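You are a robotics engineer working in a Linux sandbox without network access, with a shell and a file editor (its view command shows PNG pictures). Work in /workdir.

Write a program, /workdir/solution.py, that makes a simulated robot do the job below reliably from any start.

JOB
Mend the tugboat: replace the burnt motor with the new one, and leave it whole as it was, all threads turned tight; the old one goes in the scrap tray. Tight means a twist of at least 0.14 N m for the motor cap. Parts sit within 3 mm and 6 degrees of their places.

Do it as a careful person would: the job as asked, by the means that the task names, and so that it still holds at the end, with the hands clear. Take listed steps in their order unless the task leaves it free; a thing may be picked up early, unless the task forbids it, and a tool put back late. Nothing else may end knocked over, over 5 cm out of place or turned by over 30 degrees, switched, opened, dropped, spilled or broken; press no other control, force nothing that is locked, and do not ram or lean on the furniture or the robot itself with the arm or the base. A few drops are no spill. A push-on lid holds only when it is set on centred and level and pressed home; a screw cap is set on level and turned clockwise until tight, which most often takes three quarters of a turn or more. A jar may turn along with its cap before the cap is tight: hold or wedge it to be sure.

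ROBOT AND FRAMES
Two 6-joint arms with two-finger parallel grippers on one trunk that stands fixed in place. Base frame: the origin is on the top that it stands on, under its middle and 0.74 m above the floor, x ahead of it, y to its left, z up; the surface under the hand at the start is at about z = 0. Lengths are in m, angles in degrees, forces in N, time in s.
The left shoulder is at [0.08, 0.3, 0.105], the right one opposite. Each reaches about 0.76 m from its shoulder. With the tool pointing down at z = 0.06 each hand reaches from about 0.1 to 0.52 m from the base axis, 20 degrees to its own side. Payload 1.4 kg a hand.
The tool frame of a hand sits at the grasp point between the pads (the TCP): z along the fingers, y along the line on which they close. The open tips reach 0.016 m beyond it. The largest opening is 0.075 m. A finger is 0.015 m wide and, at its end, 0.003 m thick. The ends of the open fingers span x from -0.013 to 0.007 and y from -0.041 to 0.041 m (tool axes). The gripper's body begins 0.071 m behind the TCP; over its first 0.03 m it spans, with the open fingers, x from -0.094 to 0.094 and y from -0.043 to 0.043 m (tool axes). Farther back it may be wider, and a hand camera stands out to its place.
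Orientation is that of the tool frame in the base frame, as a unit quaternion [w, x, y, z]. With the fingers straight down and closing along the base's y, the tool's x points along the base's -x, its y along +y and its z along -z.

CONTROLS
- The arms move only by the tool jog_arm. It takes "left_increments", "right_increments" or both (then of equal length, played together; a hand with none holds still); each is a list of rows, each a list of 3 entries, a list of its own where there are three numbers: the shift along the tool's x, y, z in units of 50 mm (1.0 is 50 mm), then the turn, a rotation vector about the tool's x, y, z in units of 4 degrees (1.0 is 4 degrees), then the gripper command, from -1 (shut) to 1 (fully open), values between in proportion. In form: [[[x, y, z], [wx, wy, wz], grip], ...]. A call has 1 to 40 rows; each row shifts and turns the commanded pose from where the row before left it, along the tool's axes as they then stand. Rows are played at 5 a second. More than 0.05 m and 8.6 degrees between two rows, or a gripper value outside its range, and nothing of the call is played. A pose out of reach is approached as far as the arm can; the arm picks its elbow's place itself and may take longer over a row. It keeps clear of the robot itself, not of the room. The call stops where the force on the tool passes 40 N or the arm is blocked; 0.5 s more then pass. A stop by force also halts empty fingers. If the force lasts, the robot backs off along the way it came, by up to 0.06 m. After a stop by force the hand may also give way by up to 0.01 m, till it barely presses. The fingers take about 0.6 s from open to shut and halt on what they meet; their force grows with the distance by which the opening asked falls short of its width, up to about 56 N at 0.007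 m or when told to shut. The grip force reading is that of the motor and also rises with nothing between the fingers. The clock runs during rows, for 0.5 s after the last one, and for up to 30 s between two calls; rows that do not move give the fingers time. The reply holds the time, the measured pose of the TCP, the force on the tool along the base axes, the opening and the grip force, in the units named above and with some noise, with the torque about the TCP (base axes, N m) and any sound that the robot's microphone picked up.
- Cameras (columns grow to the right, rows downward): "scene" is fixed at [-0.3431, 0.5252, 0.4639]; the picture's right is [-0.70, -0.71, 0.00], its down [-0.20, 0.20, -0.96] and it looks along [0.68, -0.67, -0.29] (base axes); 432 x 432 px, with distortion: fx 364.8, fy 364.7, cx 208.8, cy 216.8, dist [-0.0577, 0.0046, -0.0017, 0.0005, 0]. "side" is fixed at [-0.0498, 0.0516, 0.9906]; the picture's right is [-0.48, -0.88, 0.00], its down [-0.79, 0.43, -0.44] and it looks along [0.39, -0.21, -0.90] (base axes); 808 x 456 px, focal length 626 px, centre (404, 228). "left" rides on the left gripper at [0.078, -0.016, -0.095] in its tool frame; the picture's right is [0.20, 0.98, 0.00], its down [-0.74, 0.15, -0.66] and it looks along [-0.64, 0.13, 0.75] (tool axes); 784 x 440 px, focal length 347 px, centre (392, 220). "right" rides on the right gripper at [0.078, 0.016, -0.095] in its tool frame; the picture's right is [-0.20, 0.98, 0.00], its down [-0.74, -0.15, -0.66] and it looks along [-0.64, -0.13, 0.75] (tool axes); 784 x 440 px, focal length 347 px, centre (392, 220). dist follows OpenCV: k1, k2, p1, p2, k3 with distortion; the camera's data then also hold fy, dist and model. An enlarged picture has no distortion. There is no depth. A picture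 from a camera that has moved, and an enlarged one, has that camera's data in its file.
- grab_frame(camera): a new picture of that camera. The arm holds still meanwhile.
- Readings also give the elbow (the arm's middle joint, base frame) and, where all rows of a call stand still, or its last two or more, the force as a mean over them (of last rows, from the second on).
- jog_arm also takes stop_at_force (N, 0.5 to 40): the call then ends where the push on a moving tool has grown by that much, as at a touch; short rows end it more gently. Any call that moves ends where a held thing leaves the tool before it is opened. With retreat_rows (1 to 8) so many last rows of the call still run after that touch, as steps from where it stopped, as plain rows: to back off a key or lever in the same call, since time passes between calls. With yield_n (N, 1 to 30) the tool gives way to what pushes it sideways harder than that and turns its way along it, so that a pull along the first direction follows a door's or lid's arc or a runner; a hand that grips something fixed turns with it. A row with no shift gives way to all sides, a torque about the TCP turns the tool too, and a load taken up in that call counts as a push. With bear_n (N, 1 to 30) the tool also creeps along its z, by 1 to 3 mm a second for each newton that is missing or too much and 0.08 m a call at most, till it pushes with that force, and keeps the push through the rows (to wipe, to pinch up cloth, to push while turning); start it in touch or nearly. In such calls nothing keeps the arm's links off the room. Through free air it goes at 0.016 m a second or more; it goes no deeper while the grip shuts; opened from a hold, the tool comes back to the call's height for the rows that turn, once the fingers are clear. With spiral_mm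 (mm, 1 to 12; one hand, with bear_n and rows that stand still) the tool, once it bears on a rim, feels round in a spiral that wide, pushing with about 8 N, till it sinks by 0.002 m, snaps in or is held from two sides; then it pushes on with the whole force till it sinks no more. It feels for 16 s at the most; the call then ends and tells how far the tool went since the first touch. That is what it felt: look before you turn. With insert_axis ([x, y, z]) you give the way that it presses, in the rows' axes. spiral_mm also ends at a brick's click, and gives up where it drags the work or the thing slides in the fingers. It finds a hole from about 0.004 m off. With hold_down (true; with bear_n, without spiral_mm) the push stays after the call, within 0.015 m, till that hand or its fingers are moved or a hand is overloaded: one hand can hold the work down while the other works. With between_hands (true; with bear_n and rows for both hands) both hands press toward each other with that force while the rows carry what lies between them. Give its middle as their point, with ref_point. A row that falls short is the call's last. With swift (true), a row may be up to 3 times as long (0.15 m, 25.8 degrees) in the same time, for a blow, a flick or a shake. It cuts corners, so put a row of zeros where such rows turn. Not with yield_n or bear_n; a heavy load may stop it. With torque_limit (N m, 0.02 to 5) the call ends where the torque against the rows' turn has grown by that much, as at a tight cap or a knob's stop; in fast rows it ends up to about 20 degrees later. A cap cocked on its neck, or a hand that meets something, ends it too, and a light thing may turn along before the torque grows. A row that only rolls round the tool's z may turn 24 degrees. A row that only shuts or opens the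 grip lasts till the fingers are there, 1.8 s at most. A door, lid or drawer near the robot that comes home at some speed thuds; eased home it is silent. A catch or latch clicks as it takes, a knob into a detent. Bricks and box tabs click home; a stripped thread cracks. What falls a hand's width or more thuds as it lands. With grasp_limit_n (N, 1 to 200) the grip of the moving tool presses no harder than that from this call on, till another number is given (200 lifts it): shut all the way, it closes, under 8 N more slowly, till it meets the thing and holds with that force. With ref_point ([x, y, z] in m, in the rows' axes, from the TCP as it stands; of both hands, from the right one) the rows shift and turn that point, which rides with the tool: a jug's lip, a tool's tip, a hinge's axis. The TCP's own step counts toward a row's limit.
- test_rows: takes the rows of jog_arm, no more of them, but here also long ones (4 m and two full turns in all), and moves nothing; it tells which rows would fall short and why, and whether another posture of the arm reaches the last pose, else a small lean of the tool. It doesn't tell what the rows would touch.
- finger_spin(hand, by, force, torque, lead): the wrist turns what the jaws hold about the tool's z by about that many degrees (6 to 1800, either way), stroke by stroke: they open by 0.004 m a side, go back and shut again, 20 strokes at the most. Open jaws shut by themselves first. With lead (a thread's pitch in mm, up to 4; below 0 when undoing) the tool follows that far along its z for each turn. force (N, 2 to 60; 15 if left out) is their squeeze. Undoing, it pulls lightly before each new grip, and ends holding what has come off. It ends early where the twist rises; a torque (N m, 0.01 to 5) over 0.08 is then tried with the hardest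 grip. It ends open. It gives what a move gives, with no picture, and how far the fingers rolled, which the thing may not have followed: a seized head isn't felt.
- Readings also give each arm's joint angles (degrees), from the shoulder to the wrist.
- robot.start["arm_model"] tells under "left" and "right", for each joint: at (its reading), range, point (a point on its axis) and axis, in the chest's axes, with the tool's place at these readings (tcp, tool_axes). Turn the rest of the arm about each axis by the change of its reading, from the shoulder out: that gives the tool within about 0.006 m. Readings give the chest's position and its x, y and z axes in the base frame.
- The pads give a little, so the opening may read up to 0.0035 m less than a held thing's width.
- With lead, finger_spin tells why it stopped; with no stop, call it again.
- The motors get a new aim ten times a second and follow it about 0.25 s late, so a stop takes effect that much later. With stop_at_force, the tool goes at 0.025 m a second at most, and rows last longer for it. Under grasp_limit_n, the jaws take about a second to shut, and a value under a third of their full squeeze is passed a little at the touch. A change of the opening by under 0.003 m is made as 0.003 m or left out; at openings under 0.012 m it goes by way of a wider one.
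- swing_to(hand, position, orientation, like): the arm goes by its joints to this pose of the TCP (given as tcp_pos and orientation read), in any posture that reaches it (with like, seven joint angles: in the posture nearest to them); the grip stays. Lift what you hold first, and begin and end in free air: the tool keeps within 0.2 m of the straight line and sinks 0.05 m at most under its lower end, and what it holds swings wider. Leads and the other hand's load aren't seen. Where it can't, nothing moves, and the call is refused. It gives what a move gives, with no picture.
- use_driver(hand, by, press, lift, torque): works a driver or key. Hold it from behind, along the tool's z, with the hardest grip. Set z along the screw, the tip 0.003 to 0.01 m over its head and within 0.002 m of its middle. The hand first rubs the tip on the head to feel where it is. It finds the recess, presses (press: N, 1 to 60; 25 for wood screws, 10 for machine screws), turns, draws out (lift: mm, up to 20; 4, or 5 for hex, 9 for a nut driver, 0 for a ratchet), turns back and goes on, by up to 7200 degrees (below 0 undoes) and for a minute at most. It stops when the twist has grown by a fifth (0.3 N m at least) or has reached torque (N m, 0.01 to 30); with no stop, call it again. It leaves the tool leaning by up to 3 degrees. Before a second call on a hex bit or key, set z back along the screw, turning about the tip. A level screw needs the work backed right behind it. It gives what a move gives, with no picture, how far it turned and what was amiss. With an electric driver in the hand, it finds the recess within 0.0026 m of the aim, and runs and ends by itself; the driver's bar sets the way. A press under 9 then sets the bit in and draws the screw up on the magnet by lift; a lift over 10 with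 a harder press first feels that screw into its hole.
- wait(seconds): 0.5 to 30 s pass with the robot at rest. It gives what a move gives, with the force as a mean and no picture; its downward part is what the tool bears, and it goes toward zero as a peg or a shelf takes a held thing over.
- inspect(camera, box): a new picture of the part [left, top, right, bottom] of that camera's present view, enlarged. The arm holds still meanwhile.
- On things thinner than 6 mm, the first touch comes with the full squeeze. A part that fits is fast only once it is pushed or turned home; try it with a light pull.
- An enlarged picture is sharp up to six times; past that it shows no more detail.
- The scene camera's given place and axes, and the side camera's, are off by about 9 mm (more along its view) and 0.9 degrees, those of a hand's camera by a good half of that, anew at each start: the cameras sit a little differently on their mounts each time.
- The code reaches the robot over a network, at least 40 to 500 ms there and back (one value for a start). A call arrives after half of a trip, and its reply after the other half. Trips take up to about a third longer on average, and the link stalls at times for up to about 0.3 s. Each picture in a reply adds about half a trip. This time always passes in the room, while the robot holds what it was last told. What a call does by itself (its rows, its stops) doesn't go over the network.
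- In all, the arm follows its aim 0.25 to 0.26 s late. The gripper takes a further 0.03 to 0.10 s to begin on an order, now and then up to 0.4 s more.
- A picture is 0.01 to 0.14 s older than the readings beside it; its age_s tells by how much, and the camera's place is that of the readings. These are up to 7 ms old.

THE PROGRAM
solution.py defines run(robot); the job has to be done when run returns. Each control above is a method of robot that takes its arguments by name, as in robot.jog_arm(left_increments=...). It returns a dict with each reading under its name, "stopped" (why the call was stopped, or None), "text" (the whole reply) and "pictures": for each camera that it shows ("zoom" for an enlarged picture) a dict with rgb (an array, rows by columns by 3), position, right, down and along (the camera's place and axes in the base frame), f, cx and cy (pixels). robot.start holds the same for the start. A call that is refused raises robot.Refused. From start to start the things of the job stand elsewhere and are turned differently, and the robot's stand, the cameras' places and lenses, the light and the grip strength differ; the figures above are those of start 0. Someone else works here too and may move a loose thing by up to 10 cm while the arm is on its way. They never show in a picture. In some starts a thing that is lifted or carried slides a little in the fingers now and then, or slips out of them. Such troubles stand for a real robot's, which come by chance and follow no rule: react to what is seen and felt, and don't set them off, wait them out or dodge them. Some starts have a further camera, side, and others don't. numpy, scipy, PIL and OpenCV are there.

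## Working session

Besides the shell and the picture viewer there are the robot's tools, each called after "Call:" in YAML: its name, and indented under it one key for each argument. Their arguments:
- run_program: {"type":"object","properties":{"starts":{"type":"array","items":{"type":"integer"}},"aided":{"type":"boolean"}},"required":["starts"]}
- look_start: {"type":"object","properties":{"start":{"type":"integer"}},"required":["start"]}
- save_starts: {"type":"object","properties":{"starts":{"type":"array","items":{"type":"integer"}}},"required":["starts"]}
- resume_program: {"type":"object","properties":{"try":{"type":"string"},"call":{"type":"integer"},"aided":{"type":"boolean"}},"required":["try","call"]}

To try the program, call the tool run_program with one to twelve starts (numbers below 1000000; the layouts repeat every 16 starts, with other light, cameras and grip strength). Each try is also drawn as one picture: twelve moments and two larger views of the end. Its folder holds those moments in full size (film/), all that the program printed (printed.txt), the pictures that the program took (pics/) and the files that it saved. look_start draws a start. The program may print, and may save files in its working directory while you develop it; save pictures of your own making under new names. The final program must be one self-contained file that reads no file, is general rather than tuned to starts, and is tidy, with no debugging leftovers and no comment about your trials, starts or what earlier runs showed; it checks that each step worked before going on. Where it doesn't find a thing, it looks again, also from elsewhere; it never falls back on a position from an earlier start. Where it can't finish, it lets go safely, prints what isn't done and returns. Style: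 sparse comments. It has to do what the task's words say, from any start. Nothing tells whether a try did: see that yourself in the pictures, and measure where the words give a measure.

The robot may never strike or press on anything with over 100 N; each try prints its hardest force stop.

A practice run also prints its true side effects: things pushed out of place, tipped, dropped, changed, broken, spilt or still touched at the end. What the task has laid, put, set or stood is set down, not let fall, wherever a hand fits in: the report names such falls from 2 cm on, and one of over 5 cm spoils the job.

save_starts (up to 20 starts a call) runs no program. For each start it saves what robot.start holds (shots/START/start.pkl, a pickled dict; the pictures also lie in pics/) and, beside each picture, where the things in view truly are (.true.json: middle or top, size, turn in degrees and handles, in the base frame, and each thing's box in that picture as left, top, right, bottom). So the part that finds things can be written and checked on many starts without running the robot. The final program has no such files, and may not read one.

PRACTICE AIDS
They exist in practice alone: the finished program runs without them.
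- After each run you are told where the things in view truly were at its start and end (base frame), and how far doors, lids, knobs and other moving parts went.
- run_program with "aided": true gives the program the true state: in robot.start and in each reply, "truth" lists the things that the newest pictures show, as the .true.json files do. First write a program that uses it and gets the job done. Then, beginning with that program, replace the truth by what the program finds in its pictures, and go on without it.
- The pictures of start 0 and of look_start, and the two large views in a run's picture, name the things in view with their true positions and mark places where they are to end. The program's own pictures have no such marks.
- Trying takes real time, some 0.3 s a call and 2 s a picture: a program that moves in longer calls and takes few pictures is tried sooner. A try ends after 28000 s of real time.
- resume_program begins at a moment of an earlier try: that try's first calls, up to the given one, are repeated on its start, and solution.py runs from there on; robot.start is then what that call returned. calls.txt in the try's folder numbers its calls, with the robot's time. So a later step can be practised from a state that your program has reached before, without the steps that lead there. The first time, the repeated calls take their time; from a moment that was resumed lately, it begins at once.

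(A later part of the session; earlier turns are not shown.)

```bash
cd /workdir; cat src/f_sight*
```

```text
# Seeing

class Sight:
    """Where the things are. One Kalman filter holds the doubt about each arm's lasting and passing
    joint offsets, about the boat's pose and about the loose thing that is being looked at."""
    OFFSETS, DRIFT = [1.2, 0.8, 0.8, 2.2, 1.5, 2.5], 0.5
    IN_HAND = np.array([0.003, 0.0006, 0.003, 0.015, 0.1, 0.015])
    IN_SEAT = np.array([0.0007, 0.0007, 0.004, 0.02, 0.02, 0.01])
    ASKEW = np.array([0.004, 0.004, 0.004, 0.12, 0.12, 0.12])

    def __init__(self, robot):
        self.robot = robot
        self.arms = [Arm(robot, 'right'), Arm(robot, 'left')]
        self.tray = Thing('tray', tray_model(), 0.001, SPINS[:12])
        self.boat, self.cabin, self.cap = Boat(), Cabin(), Cap()
        self.old, self.new = Motor('burnt motor', (0.35, 0.2, 0.12), BROWN), Motor('new motor', ANY, CREAM)
        self.things = [self.boat, self.tray, self.cabin, self.cap, self.old, self.new]
        self.doubt = np.diag(np.square((self.OFFSETS + [self.DRIFT] * 6) * 2 + [0] * 12))
        self.chart, self.fixtures, self.clutter = Chart(), [], []

    def bodies(self, *but):
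        known = [(s, t.T) for t in self.things if t not in but and t.local is not None for s in t.bulk]
        return known + [(s, self.boat.T @ T) for s, T in self.fixtures]

    def picture(self, arm, thing=None, T=None):
        """A picture from the hand, enlarged round a small thing (at its pose or at T)."""
        half = 392
        if thing not in (None, self.boat):
            P = apply(inv(arm.camera) @ (thing.T if T is None else T), thing.middle)
            half = float(np.clip(347 * (1.9 * thing.radius + 0.02) / max(P[2], 0.05), 66, 392))
        if half > 250:
            reply = self.robot.grab_frame(camera=arm.side)
        else:
            size = np.array([half, half * 440 / 784])
            middle = np.clip(P[:2] / P[2] * 347 + [392, 220], size, [784, 440] - size)
            reply = self.robot.inspect(camera=arm.side, box=np.r_[middle - size, middle + size].tolist())
        picture = next(iter(reply['pictures'].values()))
        self.wander(arm)
        view = View(np.float32(picture['rgb']) * arm.gain, picture['f'], np.array([picture['cx'], picture['cy']]) - 0.5)
        return self.blocked(view, arm, thing)

    def blocked(self, view, arm, *but):
        if self.boat in but and self.boat.model is not self.boat.hull:
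            but += (self.cabin,)
        view.blocks = [(s, inv(arm.eye)) for s in hand_model(arm.width, 1.0)]
        view.blocks += [(s, inv(arm.camera) @ T) for s, T in self.bodies(*but)]
        return view

    def wander(self, arm):
        """The passing offsets fade as the posture changes."""
        kept = np.exp(-norm((arm.q - arm.looked_from) * [1, 1, 1, 1, 1, 0.3]) / 40)
        i = 12 * self.arms.index(arm) + np.arange(6, 12)
        self.doubt[i] *= kept
        self.doubt[:, i] *= kept
        self.doubt[i, i] += self.DRIFT ** 2 * (1 - kept ** 2) + 0.1 ** 2
        arm.drift, arm.looked_from = arm.drift * kept, arm.q

    def calibrate(self, arm, view):
        """Finds the camera's mount from the open fingers, and its exposure from the brightest things."""
        arm.glimpses.append(view.img)
        gain = np.float32(0.85 / np.percentile(view.img, 90, axis=(0, 1)))
        fingers = View(np.max(arm.glimpses, 0) * gain, view.f, view.c)
        spread = np.diag([0.005 ** 2] * 3 + [0.006 ** 2] * 3)
        fit = Fit(fingers, hand_model(arm.width), inv(arm.eye), spread, STEEL, inv(arm.eye), (20, 16, 12, 8, 5, 3, 2))
        note('eye', arm.side, round(fit.share, 2), fit.count, untwist(inv(arm.eye), fit.T) * 1e3)
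        if fit.share > 0.5:
            arm.eye, arm.gain, arm.glimpses = inv(fit.T), arm.gain * gain, []
        return View(view.img * gain, view.f, view.c)

    @staticmethod
    def refine(view, thing, guess, spread):
        """Fits a thing's model, from coarse to fine, searching as far as the spread calls for."""
        scale = view.f / max(apply(guess, thing.middle)[2], 0.05)
        coarse, start = view.shrunk(scale * thing.grain), guess
        J = jacobian(lambda x: twist(guess, x) @ shift(*thing.middle), 6)[:3]
        reach = min(2.2 * np.sqrt(np.linalg.eigvalsh(J @ spread @ J.T)[-1]), 0.04) * scale * coarse.f / view.f
        if reach > 5:
            start = slide(coarse, thing.model, guess, thing.ground, min(reach, 44))[1]
        fit = Fit(coarse, thing.model, guess, spread, thing.ground, start, (6, 4, 3))
        return Fit(view.shrunk(scale * thing.grain / 2), thing.model, guess, spread, thing.ground, fit.T, (4, 3, 2))

    def sight(self, arm, view, thing, T, loose=0.0):
        """Fits a thing that rests within about loose of T. The fit's accept() makes it known."""
        first, slot = 12 * self.arms.index(arm), 24 if thing is self.boat else 30
        doubt, mine = self.doubt.copy(), slice(slot, slot + 6)
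        if loose:
            level = 1e-4 if thing is self.boat else 0.001
            doubt[mine] = doubt[:, mine] = 0
            spin = 1e-4 if thing.round and abs(T[2, 2]) > 0.9 else min(25 * loose, 0.2)
            doubt[mine, mine] = np.diag(np.square([loose, loose, level, 8 * level, 8 * level, spin]))
        q = arm.q + arm.bias + arm.drift
        pick = np.zeros((12, 36))
        pick[:6, first:first + 12], pick[6:, mine] = np.tile(np.eye(6), 2), np.eye(6)

        def moved(x):
            return pose(rotv(x[9:]) @ T[:3, :3], T[:3, 3] + x[6:9])

        def seen(x):
            return inv(arm.chain.fk(q + x[:6]) @ arm.eye) @ moved(x)

        def accept():
            gain, x = doubt @ J.T @ np.linalg.inv(spread), np.zeros(36)
            for _ in range(3):
                x += gain @ untwist(seen(pick @ x), fit.T)
            note('see', thing.name, round(fit.share, 2), fit.count, (untwist(seen(np.zeros(12)), fit.T) * 1e3).round(1))
            self.doubt = doubt - gain @ (spread - fit.spread) @ gain.T
            self.doubt = (self.doubt + self.doubt.T) / 2
            for other, (bias, drift) in zip(self.arms, x[:24].reshape(2, 2, 6)):
                other.bias, other.drift = other.bias + bias, other.drift + drift
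            if self.boat.local is not None:
                change = pose(rotv(x[27:30]), self.boat.T[:3, 3] + x[24:27]) @ pose(p=-self.boat.T[:3, 3])
                for other in self.things:
                    if other.on is None and other.local is not None:
                        other.local = change @ other.local
            thing.put(moved(pick @ x))
            arm.sighted |= thing is self.boat

        J = jacobian(seen, 12) @ pick
        spread = J @ doubt @ J.T
        fit = self.refine(view, thing, seen(np.zeros(12)), spread)
        fit.accept = accept
        return fit

    def see(self, arm, thing, loose=0.0, view=None):
        """Looks at a resting thing where it is thought to be; tells whether it is there."""
        view = self.blocked(view, arm, thing) if view else self.picture(arm, thing)
        fit = self.sight(arm, view, thing, thing.T, loose)
        if fit.share < 0.5 or fit.count < (40 if arm.sighted else 150):
            note('unseen', thing.name, round(fit.share, 2), fit.count)
            return False
        fit.accept()
        return True

    def shifted(self, arm, view, part, T, pivot, sigma):
        """Fits a part that may have moved from T by about sigma, along and about the pivot's axes."""
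        J = jacobian(lambda x: twist(pivot, x) @ inv(pivot) @ T, 6) * sigma
        return self.refine(view, part, inv(arm.camera) @ T, J @ J.T)

    def measure(self, arm, part, view=None):
        """Measures how a part sits in the hand or on the boat; tells whether it is there."""
        view = self.blocked(view, arm, part) if view else self.picture(arm, part)
        held = part.on is arm
        pivot = arm.T if held else part.T
        sigma = self.IN_HAND if held else self.IN_SEAT if part.straight else self.ASKEW
        fit = self.shifted(arm, view, part, part.T, pivot, sigma)
        if held and fit.share < 0.55:
            turned = arm.T @ pose(ry(np.arange(-36, 37, 12))) @ part.local
            fits = [self.shifted(arm, view, part, T, pivot, sigma * [2, 1, 2, 1, 1, 1]) for T in turned]
            fit = max([fit] + [f for f in fits if f.share > 0.6], key=lambda f: f.share)
        note('measure', part.name, round(fit.share, 2), fit.count, (untwist(pivot, arm.camera @ fit.T @ inv(part.T) @ pivot) * 1e3).round(1))
        if fit.share > 0.55 and fit.count >= 30:
            part.put(arm.camera @ fit.T, part.on)
        return fit.share > 0.4 and (held or fit.whole)

    @staticmethod
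    def matches(view, camera, thing, poses, reach):
        """Resting poses shifted onto the picture's edges, each with its score, the best first."""
        found = []
        for T in poses:
            score, turned = slide(view, thing.model, inv(camera) @ T, thing.ground, reach)
            middle, ray = apply(T, thing.middle), apply(camera @ turned, thing.middle) - camera[:3, 3]
            found.append((score, pose(p=camera[:3, 3] + ray * (middle[2] - camera[2, 3]) / ray[2] - middle) @ T))
        return sorted(found, key=lambda f: -f[0])

    def search_seat(self, arm, part):
        """Looks for a part that has fallen back onto its seat, straight or askew; tells whether it was found."""
        seat, middle = self.boat.T @ part.seat, shift(*part.middle)
        turns = [rz(a) @ ry(tilt) for a in range(0, 360, 30) for tilt in (20, 45, 75)] if part.round else rz([-20, 20])
        poses = [seat, *(seat @ shift(z=part.rim) @ middle @ pose(np.r_[[np.eye(3)], turns]) @ inv(middle))]
        view = self.picture(arm, part, seat)
        coarse = view.shrunk(view.f / norm(arm.camera[:3, 3] - seat[:3, 3]) * part.grain * 1.5)
        slid = [slide(coarse, part.model, inv(arm.camera) @ T, ANY, 16) for T in poses]
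        poses = poses[:2] + [arm.camera @ T for _, T in sorted(slid, key=lambda s: -s[0])[:6]]
        fit = max((self.shifted(arm, view, part, T, T @ middle, self.ASKEW) for T in poses), key=lambda f: f.share * f.whole)
        note('seat?', part.name, round(fit.share, 2), fit.count, (untwist(seat, arm.camera @ fit.T) * 1e3).round())
        if fit.whole and fit.share > 0.62 and fit.count > 40:
            part.put(arm.camera @ fit.T, self.boat)
        return part.local is not None

    def search(self, arm, view, thing):
        """Looks for a thing anywhere on the table in a picture; tells whether it was found."""
        camera, view = arm.camera, self.blocked(view, arm, thing, self.tray if thing is self.old else None)
        size, marks, found = 0.024 * view.f / camera[2, 3], apply(thing.rests, thing.mark), []
        for uv in small_blobs(view, size) if thing.hue is None else coloured_blobs(view, size, thing.hue):
            ray = camera[:3, :3] @ view.rays(uv)
            places = camera[:3, 3] + ray * (marks[:, 2:] - camera[2, 3]) / min(ray[2], -0.2)
            near = self.boat.local is None or norm(places[0] - self.boat.place) < 0.42
            free = all(norm(places[0] - np.array(a)) > 0.75 * radius for a, _, radius in GUARDED)
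            if near and free and norm(places[0]) < 0.65 and len(found) < 10:
                found.append(self.matches(view, camera, thing, pose(p=places - marks) @ thing.rests, 0.7 * size))
        found.sort(key=lambda f: -f[0][0])
        note('search', thing.name, [(round(f[0][0], 2), (f[0][1][:2, 3] * 1e3).round()) for f in found])
        for tries in found[:3]:
            close = view
            if thing is not self.boat:
                close = self.picture(arm, thing, tries[0][1])
                coarse = close.shrunk(close.f / camera[2, 3] * thing.grain * 1.5)
                tries = self.matches(coarse, arm.camera, thing, [T for _, T in tries], 14)
            fit = max((self.sight(arm, close, thing, T, 0.02) for _, T in tries[:4]), key=lambda f: f.share)
            note('try', thing.name, round(fit.share, 2), fit.count)
            if fit.share > (0.62 if thing in (self.cap, self.old) else 0.7) and fit.count > (150 if thing is self.boat else 45):
                fit.accept()
                return True
        return False


class Chart:
    """The mat as the pictures show it, on a grid in the boat's frame."""
    CELL = 0.002

    def __init__(self):
        self.x, self.y = np.meshgrid(np.arange(-0.3, 0.3, self.CELL), np.arange(-0.2, 0.22, self.CELL))
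        self.points = np.stack([self.x, self.y, 0 * self.x], -1)
        self.seen, self.bare = np.zeros((2,) + self.x.shape, bool)

    def add(self, view, T):
        uv = view.pixels(apply(T, self.points))
        seen = view.inside(uv) & (view.sample(uv, view.hidden(3)) == 0)
        near = seen & (abs(self.x) < 0.15) & (abs(self.y + 0.02) < 0.09)
        if near.sum() > 500:
            colour = np.log(view.sample(uv) + 0.02)
            colour = (colour - np.median(colour[near], 0)) @ OPPONENT
            self.seen |= seen
            self.bare |= seen & (abs(colour[..., 0]) < 0.6) & (norm(colour[..., 1:], axis=-1) < 0.13)

    def shows(self, place):
        return self.seen[norm(self.points - place, axis=-1) < 0.06].mean() > 0.6

    def leaflets(self):
        """The leaflet stands where the mat ends behind the boat. The room on both sides is kept clear too."""
        strip = (self.y > 0.06) & (abs(self.x) < 0.22) & self.seen
        worth, best = np.where(self.bare[strip], 1, -4), (0, 0, 0.085)
        for yaw in range(-15, 16):
            depth = (self.points[strip] @ rz(yaw))[:, 1]
            sums, feet = np.histogram(depth, 160, (0.02, 0.18), weights=worth)
            best = max(best, (sums.cumsum().max(), yaw, max(feet[sums.cumsum().argmax() + 1], 0.08)))
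        T = pose(rz(best[1])) @ shift(y=best[2])
        bare = cv2.erode(self.bare.astype(np.uint8), np.ones((7, 7), np.uint8)) > 0
        beyond = apply(inv(T), self.points[bare])
        beyond = beyond[beyond[:, 1] > 0.005, 0]
        left, right = beyond[beyond < -0.04].max(initial=-0.4), beyond[beyond > 0.04].min(initial=0.4)
        return [(leaflet_model(1000 * left, 1000 * right), T), (leaflet_model(-900, -370), shift(y=0.12)),
                (leaflet_model(370, 900), shift(y=0.12)), (Solid(box(500, 900, -900, 900, 0, 900)), np.eye(4))]

    def clutter(self, boat, known):
        """Low bodies for what lies on the mat besides the known things."""
        mask = self.seen & ~self.bare & (abs(self.x) < 0.23) & (abs(self.y + 0.035) < 0.11)
        for thing in known:
            mask &= norm(self.points - apply(inv(boat.T), thing.place), axis=-1) > thing.radius + 0.004
        mask = cv2.morphologyEx(mask.astype(np.uint8), cv2.MORPH_OPEN, np.ones((7, 7), np.uint8))
        outlines, _ = cv2.findContours(mask, cv2.RETR_EXTERNAL, cv2.CHAIN_APPROX_SIMPLE)
        corners = [(cv2.boxPoints(cv2.minAreaRect(o)) * self.CELL + self.points[0, 0, :2]) * 1000 for o in outlines]
        note('clutter', [c.round().tolist() for c in corners])
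        return [(Solid(prism(c, 0, 14)), np.eye(4)) for c in corners]

    def spots(self):
        """Places on the mat, and how far it is bare round each."""
        closed = cv2.morphologyEx(self.bare.astype(np.uint8), cv2.MORPH_CLOSE, np.ones((3, 3), np.uint8))
        room = cv2.distanceTransform(closed, cv2.DIST_L2, 5) * self.CELL
        return self.points[::5, ::5].reshape(-1, 3), room[::5, ::5].ravel()
```

```bash
cd /workdir; cat src/e_things*
```

```text
# Things

SPINS = pose(rz(np.arange(0, 360, 15)))
UPRIGHT = np.eye(4)[None]


def lying(length, radius):
    return SPINS @ pose(ry(-90), [length / 2, 0, radius])


def leaning(leans, point, pad):
    """Tool poses that put a point of the pads on a point of a thing, leaning about the closing line."""
    return pose(ry(leans) @ DOWN, point) @ shift(*np.negative(pad))


class Thing:
    """Something that rests on the table, sits in the boat or rides in a hand."""
    hue, ground, round = 0, ANY, False

    def __init__(self, name, shape, grain, rests):
        self.name, (self.model, self.bulk), self.grain, self.rests = name, shape, grain, rests
        self.corners = np.concatenate([solid.v for solid in self.bulk])
        self.middle = (self.corners.min(0) + self.corners.max(0)) / 2
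        self.radius = norm(self.corners - self.middle, axis=1).max()
        self.mark, self.on, self.local, self.last = self.middle, None, None, None

    @property
    def T(self):
        return self.local if self.on is None else self.on.T @ self.local

    @property
    def place(self):
        return apply(self.T, self.middle)

    def put(self, T, on=None):
        T = T if on is None else inv(on.T) @ T
        self.on, self.local = on, pose(rotv(logr(T[:3, :3])), T[:3, 3])

    def clearance(self, places):
        """How far places on the table are from its footprint."""
        hull = ConvexHull(apply(self.T, self.corners)[:, :2]).equations
        return (places[:, :2] @ hull[:, :2].T + hull[:, 2]).max(1)

    def resembles(self, view, T):
        return True

    def lose(self):
        self.last, self.on, self.local = self.place, None, None


class Boat(Thing):
    """Its cabin belongs to its model until that is lifted off."""
    ground = MAT

    def __init__(self):
        self.hull, bulk = boat_model()
        cabin = [Solid(apply(Cabin.seat, s.v) * 1000, s.colour) for s in cabin_model()[0]]
        super().__init__('boat', (self.hull + cabin, bulk), 0.001, SPINS)
        self.mark = np.array([0, 0, 0.092])


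class Part(Thing):
    """A thing that the hand takes. Over its seat in the boat it comes to lie below the height sunk,
    clears the rim at the height rim, and everything else at the height rise."""

    def drawbacks(self, grasps, eye):
        return 0

    def width(self, tool):
        """How wide it is between the fingers of a tool at this pose."""
        return np.ptp(apply(inv(tool) @ self.T, np.concatenate([s.v for s in self.model]))[:, 1])

    @property
    def height(self):
        """How far it stands above its seat."""
        return self.T[2, 3] - self.seat[2, 3]

    @property
    def straight(self):
        """On the boat: whether it stands upright over its seat."""
        return norm(self.local[:2, 3]) < 0.004 and self.local[2, 2] > 0.99

    def alike(self, poses):
        """All poses in which it looks as in these."""
        return (poses[:, None] @ SPINS).reshape(-1, 4, 4) if self.round else poses


class Cabin(Part):
    opening, force, seat, sunk, rim, rise = 0.075, 35, shift(z=0.044), 0.0026, 0.005, 0.053

    def __init__(self):
        super().__init__('cabin', cabin_model(), 0.0006, SPINS)
        self.mark = np.array([0, 0, 0.048])
        grasps = leaning(np.arange(-20, 31, 10), self.mark - [0, 0, 0.0014], [-0.009, 0, -0.005])
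        self.grasps = np.r_[grasps, pose(rz(180)) @ grasps]


class Cap(Part):
    opening, force, seat, sunk, rim, rise = 0.06, 25, shift(z=0.056), 0.0075, 0.01, 0.035
    hue, round = 2, True
    PITCH, THREAD = 0.002, 0.006

    def __init__(self):
        super().__init__('cap', cap_model(), 0.0008, np.r_[UPRIGHT, lying(0.029, 0.0198)])
        flat = np.array([50, 60, 75, 90, 105, 120])
        self.grasps = leaning(np.r_[-20, -10, 0, 10, 20, 30, 45, flat, -flat], [0, 0, 0.018], [0, 0, 0.005])

    def drawbacks(self, grasps, eye):
        """The flat grasps are meant for a cap that lies on its side."""
        return 2.0 * (grasps[:, 2, 2] > -0.67)


class Motor(Part):
    opening, force, seat, sunk, rim, rise = 0.042, 40, shift(z=0.0454), 0.004, 0.0136, 0.034
    hue, round = None, True

    def __init__(self, name, can, end):
        super().__init__(name, motor_model(can, end), 0.0004, np.r_[UPRIGHT, lying(0.0352, 0.012)])
        self.shiny = can is ANY
        leans = np.array([-45, -30, -15, 0, 15, 30, 45, 52, 60, 75, 90, 105, 120])
        leans = np.r_[leans, -leans[leans > 50]]
        grasps = leaning(leans, [0, 0, 0], [0.0015, 0, 0.011])
        lowest = apply(grasps, [[0.007, 0, 0.016], [-0.005, 0, 0.016]])[..., 2].min(-1)
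        by_the_ends = pose(ry(90) @ rz(np.array([-90, 90])), [0, 0, 0.0176]) @ grasps[3]
        self.grasps = np.r_[shift(z=np.where(abs(leans) <= 60, 0.024 - lowest, 0.021)) @ grasps, by_the_ends]

    def drawbacks(self, grasps, eye):
        """A shiny motor is hard to measure when it is seen along its axis."""
        sight = apply(grasps, eye[:3, 3]) - self.middle
        return 8 * self.shiny * np.exp(-(np.arccos(abs(sight[:, 2]) / norm(sight, axis=1)) / 0.3) ** 2)

    def resembles(self, view, T):
        """The new motor has a light end, the burnt one a dark end."""
        end = apply(T, np.array(ring(12, 31) + ring(8, 33.6)) / 1000)
        nearest = end[np.argsort(norm(end, axis=1))[:16]]
        note('shade', self.name, np.median(view.sample(view.pixels(nearest)[None])))
        return (np.median(view.sample(view.pixels(nearest)[None])) > 0.36) == self.shiny
```

```bash
cd /workdir; cat src/h_job*
```

```text
# Moving and finding

class Worker(Planner):
    """Moves the arms, finds things, and takes and sets down parts."""
    ROUND_BOAT = [(0, -0.12, 0), (0.18, -0.05, 0), (-0.18, -0.05, 0), (0, 0.07, 0), (0.15, -0.24, 0), (-0.15, -0.24, 0),
                  (0.3, 0, 0), (-0.3, 0, 0)]

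    def go(self, arm, goal):
        if self.busy not in (None, arm):
            self.go(self.busy, self.busy.posture(self.PARK))
        self.busy = arm
        if arm.chain.room(goal) < 0:
            raise Mishap('a pose is out of reach')
        arm.follow(self.route(arm, goal))

    def scan(self, arm, q):
        """Looks from a high posture for the boat, the free mat and whatever is missing."""
        try:
            self.go(arm, q)
        except Mishap as mishap:
            return print(f'A look was left out: {mishap}.')
        view = self.picture(arm)
        if arm.glimpses:
            view = self.calibrate(arm, view)
        if arm.glimpses:
            return
        first = self.boat.local is None
        if (self.search(arm, view, self.boat) if first else self.see(arm, self.boat, view=view)) and not arm.load:
            for part in (self.old, self.cap, self.cabin) * first:
                part.put(self.boat.T @ part.seat, self.boat)
            self.fixtures = []
            self.chart.add(self.blocked(view, arm), inv(arm.camera) @ self.boat.T)
            self.fixtures = self.chart.leaflets() + self.clutter
        for thing in self.things:
            if thing.local is None and arm.sighted and not self.search(arm, view, thing):
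                if thing.last is not None and norm((thing.last - self.boat.place)[:2]) < 0.06:
                    self.search_seat(arm, thing)

    def survey(self):
        for arm in self.arms:
            arm.glimpses.append(self.picture(arm).img)
            arm.follow(joint_line(arm.q, arm.posture(self.PARK)))
            arm.glimpses.append(self.picture(arm).img)
        for swivel in (6, 28, 45):
            for arm in self.arms:
                if arm.glimpses or self.boat.local is None:
                    self.scan(arm, arm.posture([swivel, -20, 104, 81, 46, 106]))
        if self.boat.local is None:
            raise Trouble('the boat was not found')
        for arm in self.arms * 2:
            if not arm.sighted:
                self.look(self.boat.place * [1, 1, 0], [arm])
        for place in self.ROUND_BOAT[:3]:
            if not self.chart.shows(place):
                self.look(apply(self.boat.T, place))
        self.find(self.tray)
        self.find(self.new)
        self.clutter = self.chart.clutter(self.boat, [self.tray, self.new])
        self.fixtures = self.chart.leaflets() + self.clutter
        note('leaflet', self.fixtures[0][1][:2, 3] * 1e3, self.fixtures[0][0].v[[0, -1], 0])

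    def look(self, place, arms=None):
        """Scans from the best lookout of any hand that is free to go there."""
        arms = arms or ([self.busy] if self.busy.load else [arm for arm in self.arms if arm.sighted])
        views = [self.lookout(arm, place) for arm in arms]
        best = np.argmin([off + 0.1 * (arm is not self.busy) for arm, (off, _) in zip(arms, views)])
        note('look', place, arms[best].side, round(views[best][0], 2), views[best][1].round())
        if views[best][0] < 1:
            self.scan(arms[best], views[best][1])

    def find(self, thing):
        """Looks for a missing thing where it last was, then all round the boat."""
        places = ([] if thing.last is None else [thing.last * [1, 1, 0]]) + list(apply(self.boat.T, self.ROUND_BOAT))
        for place in places * 2:
            if thing.local is None:
                self.look(place)
        if thing.local is None:
            raise Trouble(f'the {thing.name} was not found')

    def watch(self, arm, thing, loose=0.003):
        """Looks at a thing from close by, and stops the step if it is not where it was."""
        before = thing.T
        if thing.on is not None and not self.see(arm, self.boat):
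            raise Mishap('the boat could not be made out')
        there = self.see(arm, thing, loose) if thing.on is None else self.measure(arm, thing)
        if not there and thing.on is not arm:
            thing.lose()
        if not there or thing.on is None and np.greater(gap(before, thing.T), (0.015, 12)).any():
            raise Mishap(f'the {thing.name} is not where it was')

    def check_room(self, arm, part, tool):
        if self.gaps(arm, arm.ik(tool)[None], part.opening, part).min() < -0.004:
            raise Mishap(f'the hand has no room at the {part.name}')

    def steer(self, arm, thing, tool, tolerance, tries=5):
        """Brings the tool to the pose tool(), which each look at the thing corrects."""
        for _ in range(tries):
            self.check_room(arm, thing, tool())
            arm.land(tool())
            if gap(arm.T, tool())[0] > 0.015:
                raise Mishap('something is in the way')
            self.watch(arm, thing)
            miss = (tool() @ inv(arm.T) - np.eye(4)) @ np.r_[thing.place, 1]
            note('steer', thing.name, miss[:3] * 1e3, round(gap(arm.T, tool())[1], 1))
            if norm(miss[:3] * [1, 1, 0.7]) < tolerance and gap(arm.T, tool())[1] < 1000 * tolerance + 0.5:
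                break

    def reach(self, arm, part, grasp):
        """Brings the open fingers down round a part."""
        def tool(height):
            return lambda: shift(z=height) @ self.upright(part) @ grasp

        arm.fingers(part.opening)
        self.go(arm, arm.ik(tool(part.rise)()))
        self.watch(arm, part, 0.012)
        self.steer(arm, part, tool(part.rise - 0.012), 0.003, 3)
        self.steer(arm, part, tool(0), 0.0014)

    def upright(self, part):
        """A part's pose; over its seat, without the little lean that measuring it leaves."""
        if part.on is not self.boat or not part.straight:
            return part.T
        return self.boat.T @ pose(rz(heading(part.local[:3, 0])), part.local[:3, 3])

    def clasp(self, arm, part):
        arm.fingers(0, part.force)
        note('clasp', part.name, arm.width, round(part.width(arm.T), 4))
        if not -0.006 < arm.width - part.width(arm.T) < 0.002:
            self.let_go(arm, part)
            raise Mishap(f'the fingers missed the {part.name}')

    def lift(self, arm, part, grasp):
        above = shift(z=part.rise) @ self.upright(part) @ grasp
        arm.load, part.on, part.local, self.boat.model = part, arm, inv(grasp), self.boat.hull
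        arm.line(above, 0.006, free=False)
        if abs(arm.T[2, 3] - above[2, 3]) > 0.015:
            self.let_go(arm, part, self.boat)
            raise Mishap(f'the {part.name} did not come up')

    def let_go(self, arm, part, on=None):
        if arm.load:
            arm.load = None
            part.put(part.T, on)
        arm.fingers(part.opening)
        self.raise_hand(arm, part.rise)

    @staticmethod
    def raise_hand(arm, height):
        path = arm.ik(between(arm.T, shift(z=height) @ arm.T, 0.008)[1:])
        arm.follow(path[np.cumprod(arm.chain.room(path) > -1) > 0])

    def set_down(self, arm, T, tray=None):
        """Lowers the held part until it bears on the table or the tray, and checks that it stays."""
        part = arm.load
        self.go(arm, arm.ik(shift(z=part.rise) @ T @ inv(part.local)))
        if tray:
            within = inv(tray.T) @ T
            self.watch(arm, tray, 0.012)
            T = tray.T @ within
        else:
            self.see(arm, self.boat)
        self.measure(arm, part)
        arm.line(shift(z=0.007) @ T @ inv(part.local))
        for depth in (0.005, 0.01, 0.015):
            arm.line(shift(z=-depth) @ T @ inv(part.local), 0.004, free=False)
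            if part.T[2, 3] - T[2, 3] + depth > 0.0035:
                break
        note('set', part.name, untwist(T, part.T) * 1e3, arm.force)
        T = pose(T[:3, :3], [*part.T[:2, 3], T[2, 3]])
        self.let_go(arm, part)
        part.put(T)
        self.watch(arm, part, 0.005)


# The job

class Job(Worker):
    snapped = False

    def insert(self, arm, T):
        """Lowers the held part into its seat. Where it lands on the rim, the next try aims off by that much;
        where it catches in the mouth, it gets a straight push."""
        part, seat, trim = arm.load, inv(self.boat.T) @ T, np.zeros(2)

        def tool(height, offset=(0, 0)):
            return lambda: self.boat.T @ shift(*offset, height) @ seat @ inv(part.local)

        self.go(arm, arm.ik(tool(part.rise)()))
        self.watch(arm, part)
        self.steer(arm, part, tool(part.rise - 0.008), 0.003, 3)
        self.steer(arm, part, tool(part.rim + 0.004), 0.002, 2)
        inside = part.rim - 0.0026
        for attempt in range(12):
            self.check_room(arm, part, tool(0)())
            if part.height > part.rim - 0.0007 or attempt:
                arm.land(tool(part.rim - 0.004, trim + self.dice.normal(0, 0.0001 * attempt, 2))(), free=False)
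                self.watch(arm, part)
            miss = apply(inv(self.boat.T), part.T[:3, 3])[:2]
            note('insert', part.name, trim * 1e3, miss * 1e3, round(part.height * 1e3, 1), arm.force)
            if inside < part.height < part.rim - 0.0005:
                arm.send([arm.bearing(arm.q, force) for force in (3, 5, 7, 9)], 2)
                self.watch(arm, part)
                note('insert', part.name, 'pressed', round(part.height * 1e3, 1), arm.force)
            if part.height < inside:
                arm.line(shift(z=min(part.sunk - 0.006 - part.height, -0.002)) @ arm.T, 0.004, free=False)
                self.watch(arm, part)
                note('insert', part.name, 'lowered', round(part.height * 1e3, 1), arm.force)
                if part.height < max(part.sunk, part.rim - 0.004):
                    break
            trim = trim - np.clip(miss, -0.003, 0.003) * max(0.3, 0.7 / (attempt + 1))
        else:
            raise Mishap(f'the {part.name} would not go in')
        if part is self.cabin:
            self.snap(arm)
        self.let_go(arm, part, self.boat)
        part.local = seat @ shift(z=min(part.height, part.sunk))
        self.watch(arm, part)
        note('seated', part.name, untwist(seat, part.local) * 1e3)
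        if not self.holds(self.boat, part):
            raise Mishap(f'the {part.name} is not in its seat')

    def snap(self, arm):
        """Presses the cabin until it is heard to snap home."""
        q, arm.heard = arm.q, ''
        for force in range(14, 44, 4):
            stopped = arm.send([arm.bearing(q, force)], 2)
            note('press', force, arm.force, arm.torque, arm.heard)
            if 'snap' in arm.heard or stopped or norm(arm.force) > 33:
                break
        arm.send([arm.q], 1)
        self.snapped = 'snap' in arm.heard
        if not self.snapped:
            raise Mishap('the cabin did not snap home')

    def holds(self, where, part):
        """Whether a part is in the boat, in the tray, or (for None) on the table."""
        if where is self.boat:
            return part.on is where and part.straight and part.height < part.sunk and (part is not self.cabin or self.snapped)
        return part.on is None and (where is None or (abs(apply(inv(where.T), part.place)[:2]) < [0.046, 0.036]).all())

    def targets(self, part, where):
        if where is None:
            return self.spots(part, UPRIGHT if part.round else SPINS, 10)
        self.find(where)
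        poses = part.seat[None] if where is self.boat else shift(z=0.004) @ part.rests
        return where.T @ poses, 1 - poses[:, 2, 2]

    def carry(self, part, where):
        """Takes a part one leg of the way to where it belongs; tells whether it was there already."""
        if self.holds(where, part):
            return True
        arm = part.on
        final = targets, extra = self.targets(part, where)
        if arm not in self.arms:
            arm, tool, targets, extra = self.choose(part, *final)
            grasp = inv(part.T) @ tool
            self.reach(arm, part, grasp)
            self.clasp(arm, part)
            self.lift(arm, part, grasp)
        T = self.target(arm, targets, extra) if self.measure(arm, part) else None
        if T is None:
            self.put_aside(arm)
        elif targets is final[0] and where is self.boat:
            self.insert(arm, T)
        else:
            self.set_down(arm, T, where if targets is final[0] else None)
        return False

    def put_aside(self, arm):
        T = self.target(arm, *self.spots(arm.load, arm.load.rests, 10))
        if T is None:
            raise Trouble(f'no place was found for the {arm.load.name}')
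        self.set_down(arm, T)

    def turn(self, sense):
        """Turns the cap stroke by stroke: off (1) until it can be lifted, or on (-1) until it stops
        and the fingers slide round it, which takes well over the twist that is asked. Tells whether it is down."""
        cap, (arm, grasp, angles) = self.cap, self.stroke()
        angles = angles[::sense]
        climb = (angles - angles[0]) / 360 * cap.PITCH

        def tool(angle, height):
            return self.boat.T @ pose(rz(angle), shift(z=height)[..., :3, 3]) @ cap.seat @ grasp

        cap.local, hard = pose(rz(angles[0]), cap.local[:3, 3]), 0
        self.reach(arm, cap, grasp)
        for _ in range(int(1.6 * cap.THREAD / abs(climb[-1])) + 2):
            height = np.clip(cap.height, 0, cap.THREAD)
            self.clasp(arm, cap)
            for piece in np.array_split(np.arange(len(angles)), 1 if sense > 0 else len(angles) // 7 + 1):
                arm.follow(arm.ik(tool(angles[piece], height + climb[piece] + 0.002 * sense)), free=False)
                angle, end = angles[piece[-1]], np.clip(height + climb[piece[-1]], 0, cap.THREAD)
                hard = hard + 1 + (arm.torque[2] > 0.45) if sense < 0 and arm.torque[2] > 0.3 else 0
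                note('stroked', sense, angle, round(cap.height * 1e3, 1), arm.torque, arm.force, (untwist(tool(angle, end), arm.T)[:3] * 1e3).round(1))
                if hard > 1:
                    break
            if sense > 0 and end > cap.THREAD - 0.0015:
                arm.line(tool(angle, end + 0.011), 0.004, free=False)
                rose = arm.T[2, 3] - tool(angle, end)[2, 3]
                note('pulled', rose * 1e3, arm.force)
                if rose > 0.005:
                    cap.local = pose(rz(angle)) @ cap.seat @ shift(z=end)
                    self.lift(arm, cap, grasp)
                    return False
            cap.local = pose(rz(angles[0])) @ cap.seat @ shift(z=end)
            if hard > 1:
                self.let_go(arm, cap)
                self.watch(arm, cap)
                note('seated', 'cap', cap.height * 1e3)
                return cap.height < 0.003
            arm.line(tool(angle, end), free=False)
            arm.fingers(cap.opening)
            arm.follow(arm.ik(tool(angles[::-2], end)))
            self.steer(arm, cap, lambda: tool(angles[0], np.clip(cap.height, 0, cap.THREAD)), 0.0014)
        raise Mishap('the cap did not come off' if sense > 0 else 'the cap did not get tight')

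    def take_cap_off(self):
        if self.cap.on is self.boat and self.cap.straight:
            self.turn(1)
        return self.carry(self.cap, None)

    def screw_cap_on(self):
        """A cap that jams on its way down is taken off, to be set on anew."""
        return self.carry(self.cap, self.boat) and (self.turn(-1) or self.turn(1))

    def persist(self, part, action):
        """Repeats an action, finding its part again where need be, until it tells that it is done."""
        for _ in range(10):
            try:
                self.find(part)
                if action():
                    return
            except Mishap as mishap:
                print(f'Trying again: {mishap}.')
                self.busy.barred.append(self.busy.q)
                if not self.busy.load:
                    self.busy.fingers(part.opening)
                self.raise_hand(self.busy, part.rise)
        raise Trouble(f'the {part.name} gave too much trouble')

    def bring(self, part, where):
        self.persist(part, lambda: self.carry(part, where))

    def leave(self):
        """Sets down what is still held and takes the hand away."""
        if self.busy and self.busy.load:
            self.put_aside(self.busy)
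        if self.busy:
            self.go(self.busy, self.busy.posture(self.PARK))

    def steps(self):
        return [('find the boat, the tray and the new motor', self.survey),
                ('take the cabin off', lambda: self.bring(self.cabin, None)),
                ('take the cap off', lambda: self.persist(self.cap, self.take_cap_off)),
                ('put the burnt motor in the tray', lambda: self.bring(self.old, self.tray)),
                ('put the new motor in', lambda: self.bring(self.new, self.boat)),
                ('screw the cap on tight', lambda: self.persist(self.cap, self.screw_cap_on)),
                ('put the cabin back', lambda: self.bring(self.cabin, self.boat))]


def run(robot):
    job = Job(robot)
    left = job.steps()
    try:
        while left:
            note('STEP', left[0][0])
            left[0][1]()
            left.pop(0)
        print('The tugboat is mended.')
    except (Trouble, robot.Refused) as trouble:
        print(f'Stopped: {trouble}. Not done: ' + '; '.join(name for name, _ in left) + '.')
    try:
        job.leave()
    except (Trouble, robot.Refused) as trouble:
        print(f'The hands could not be taken away: {trouble}.')
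```

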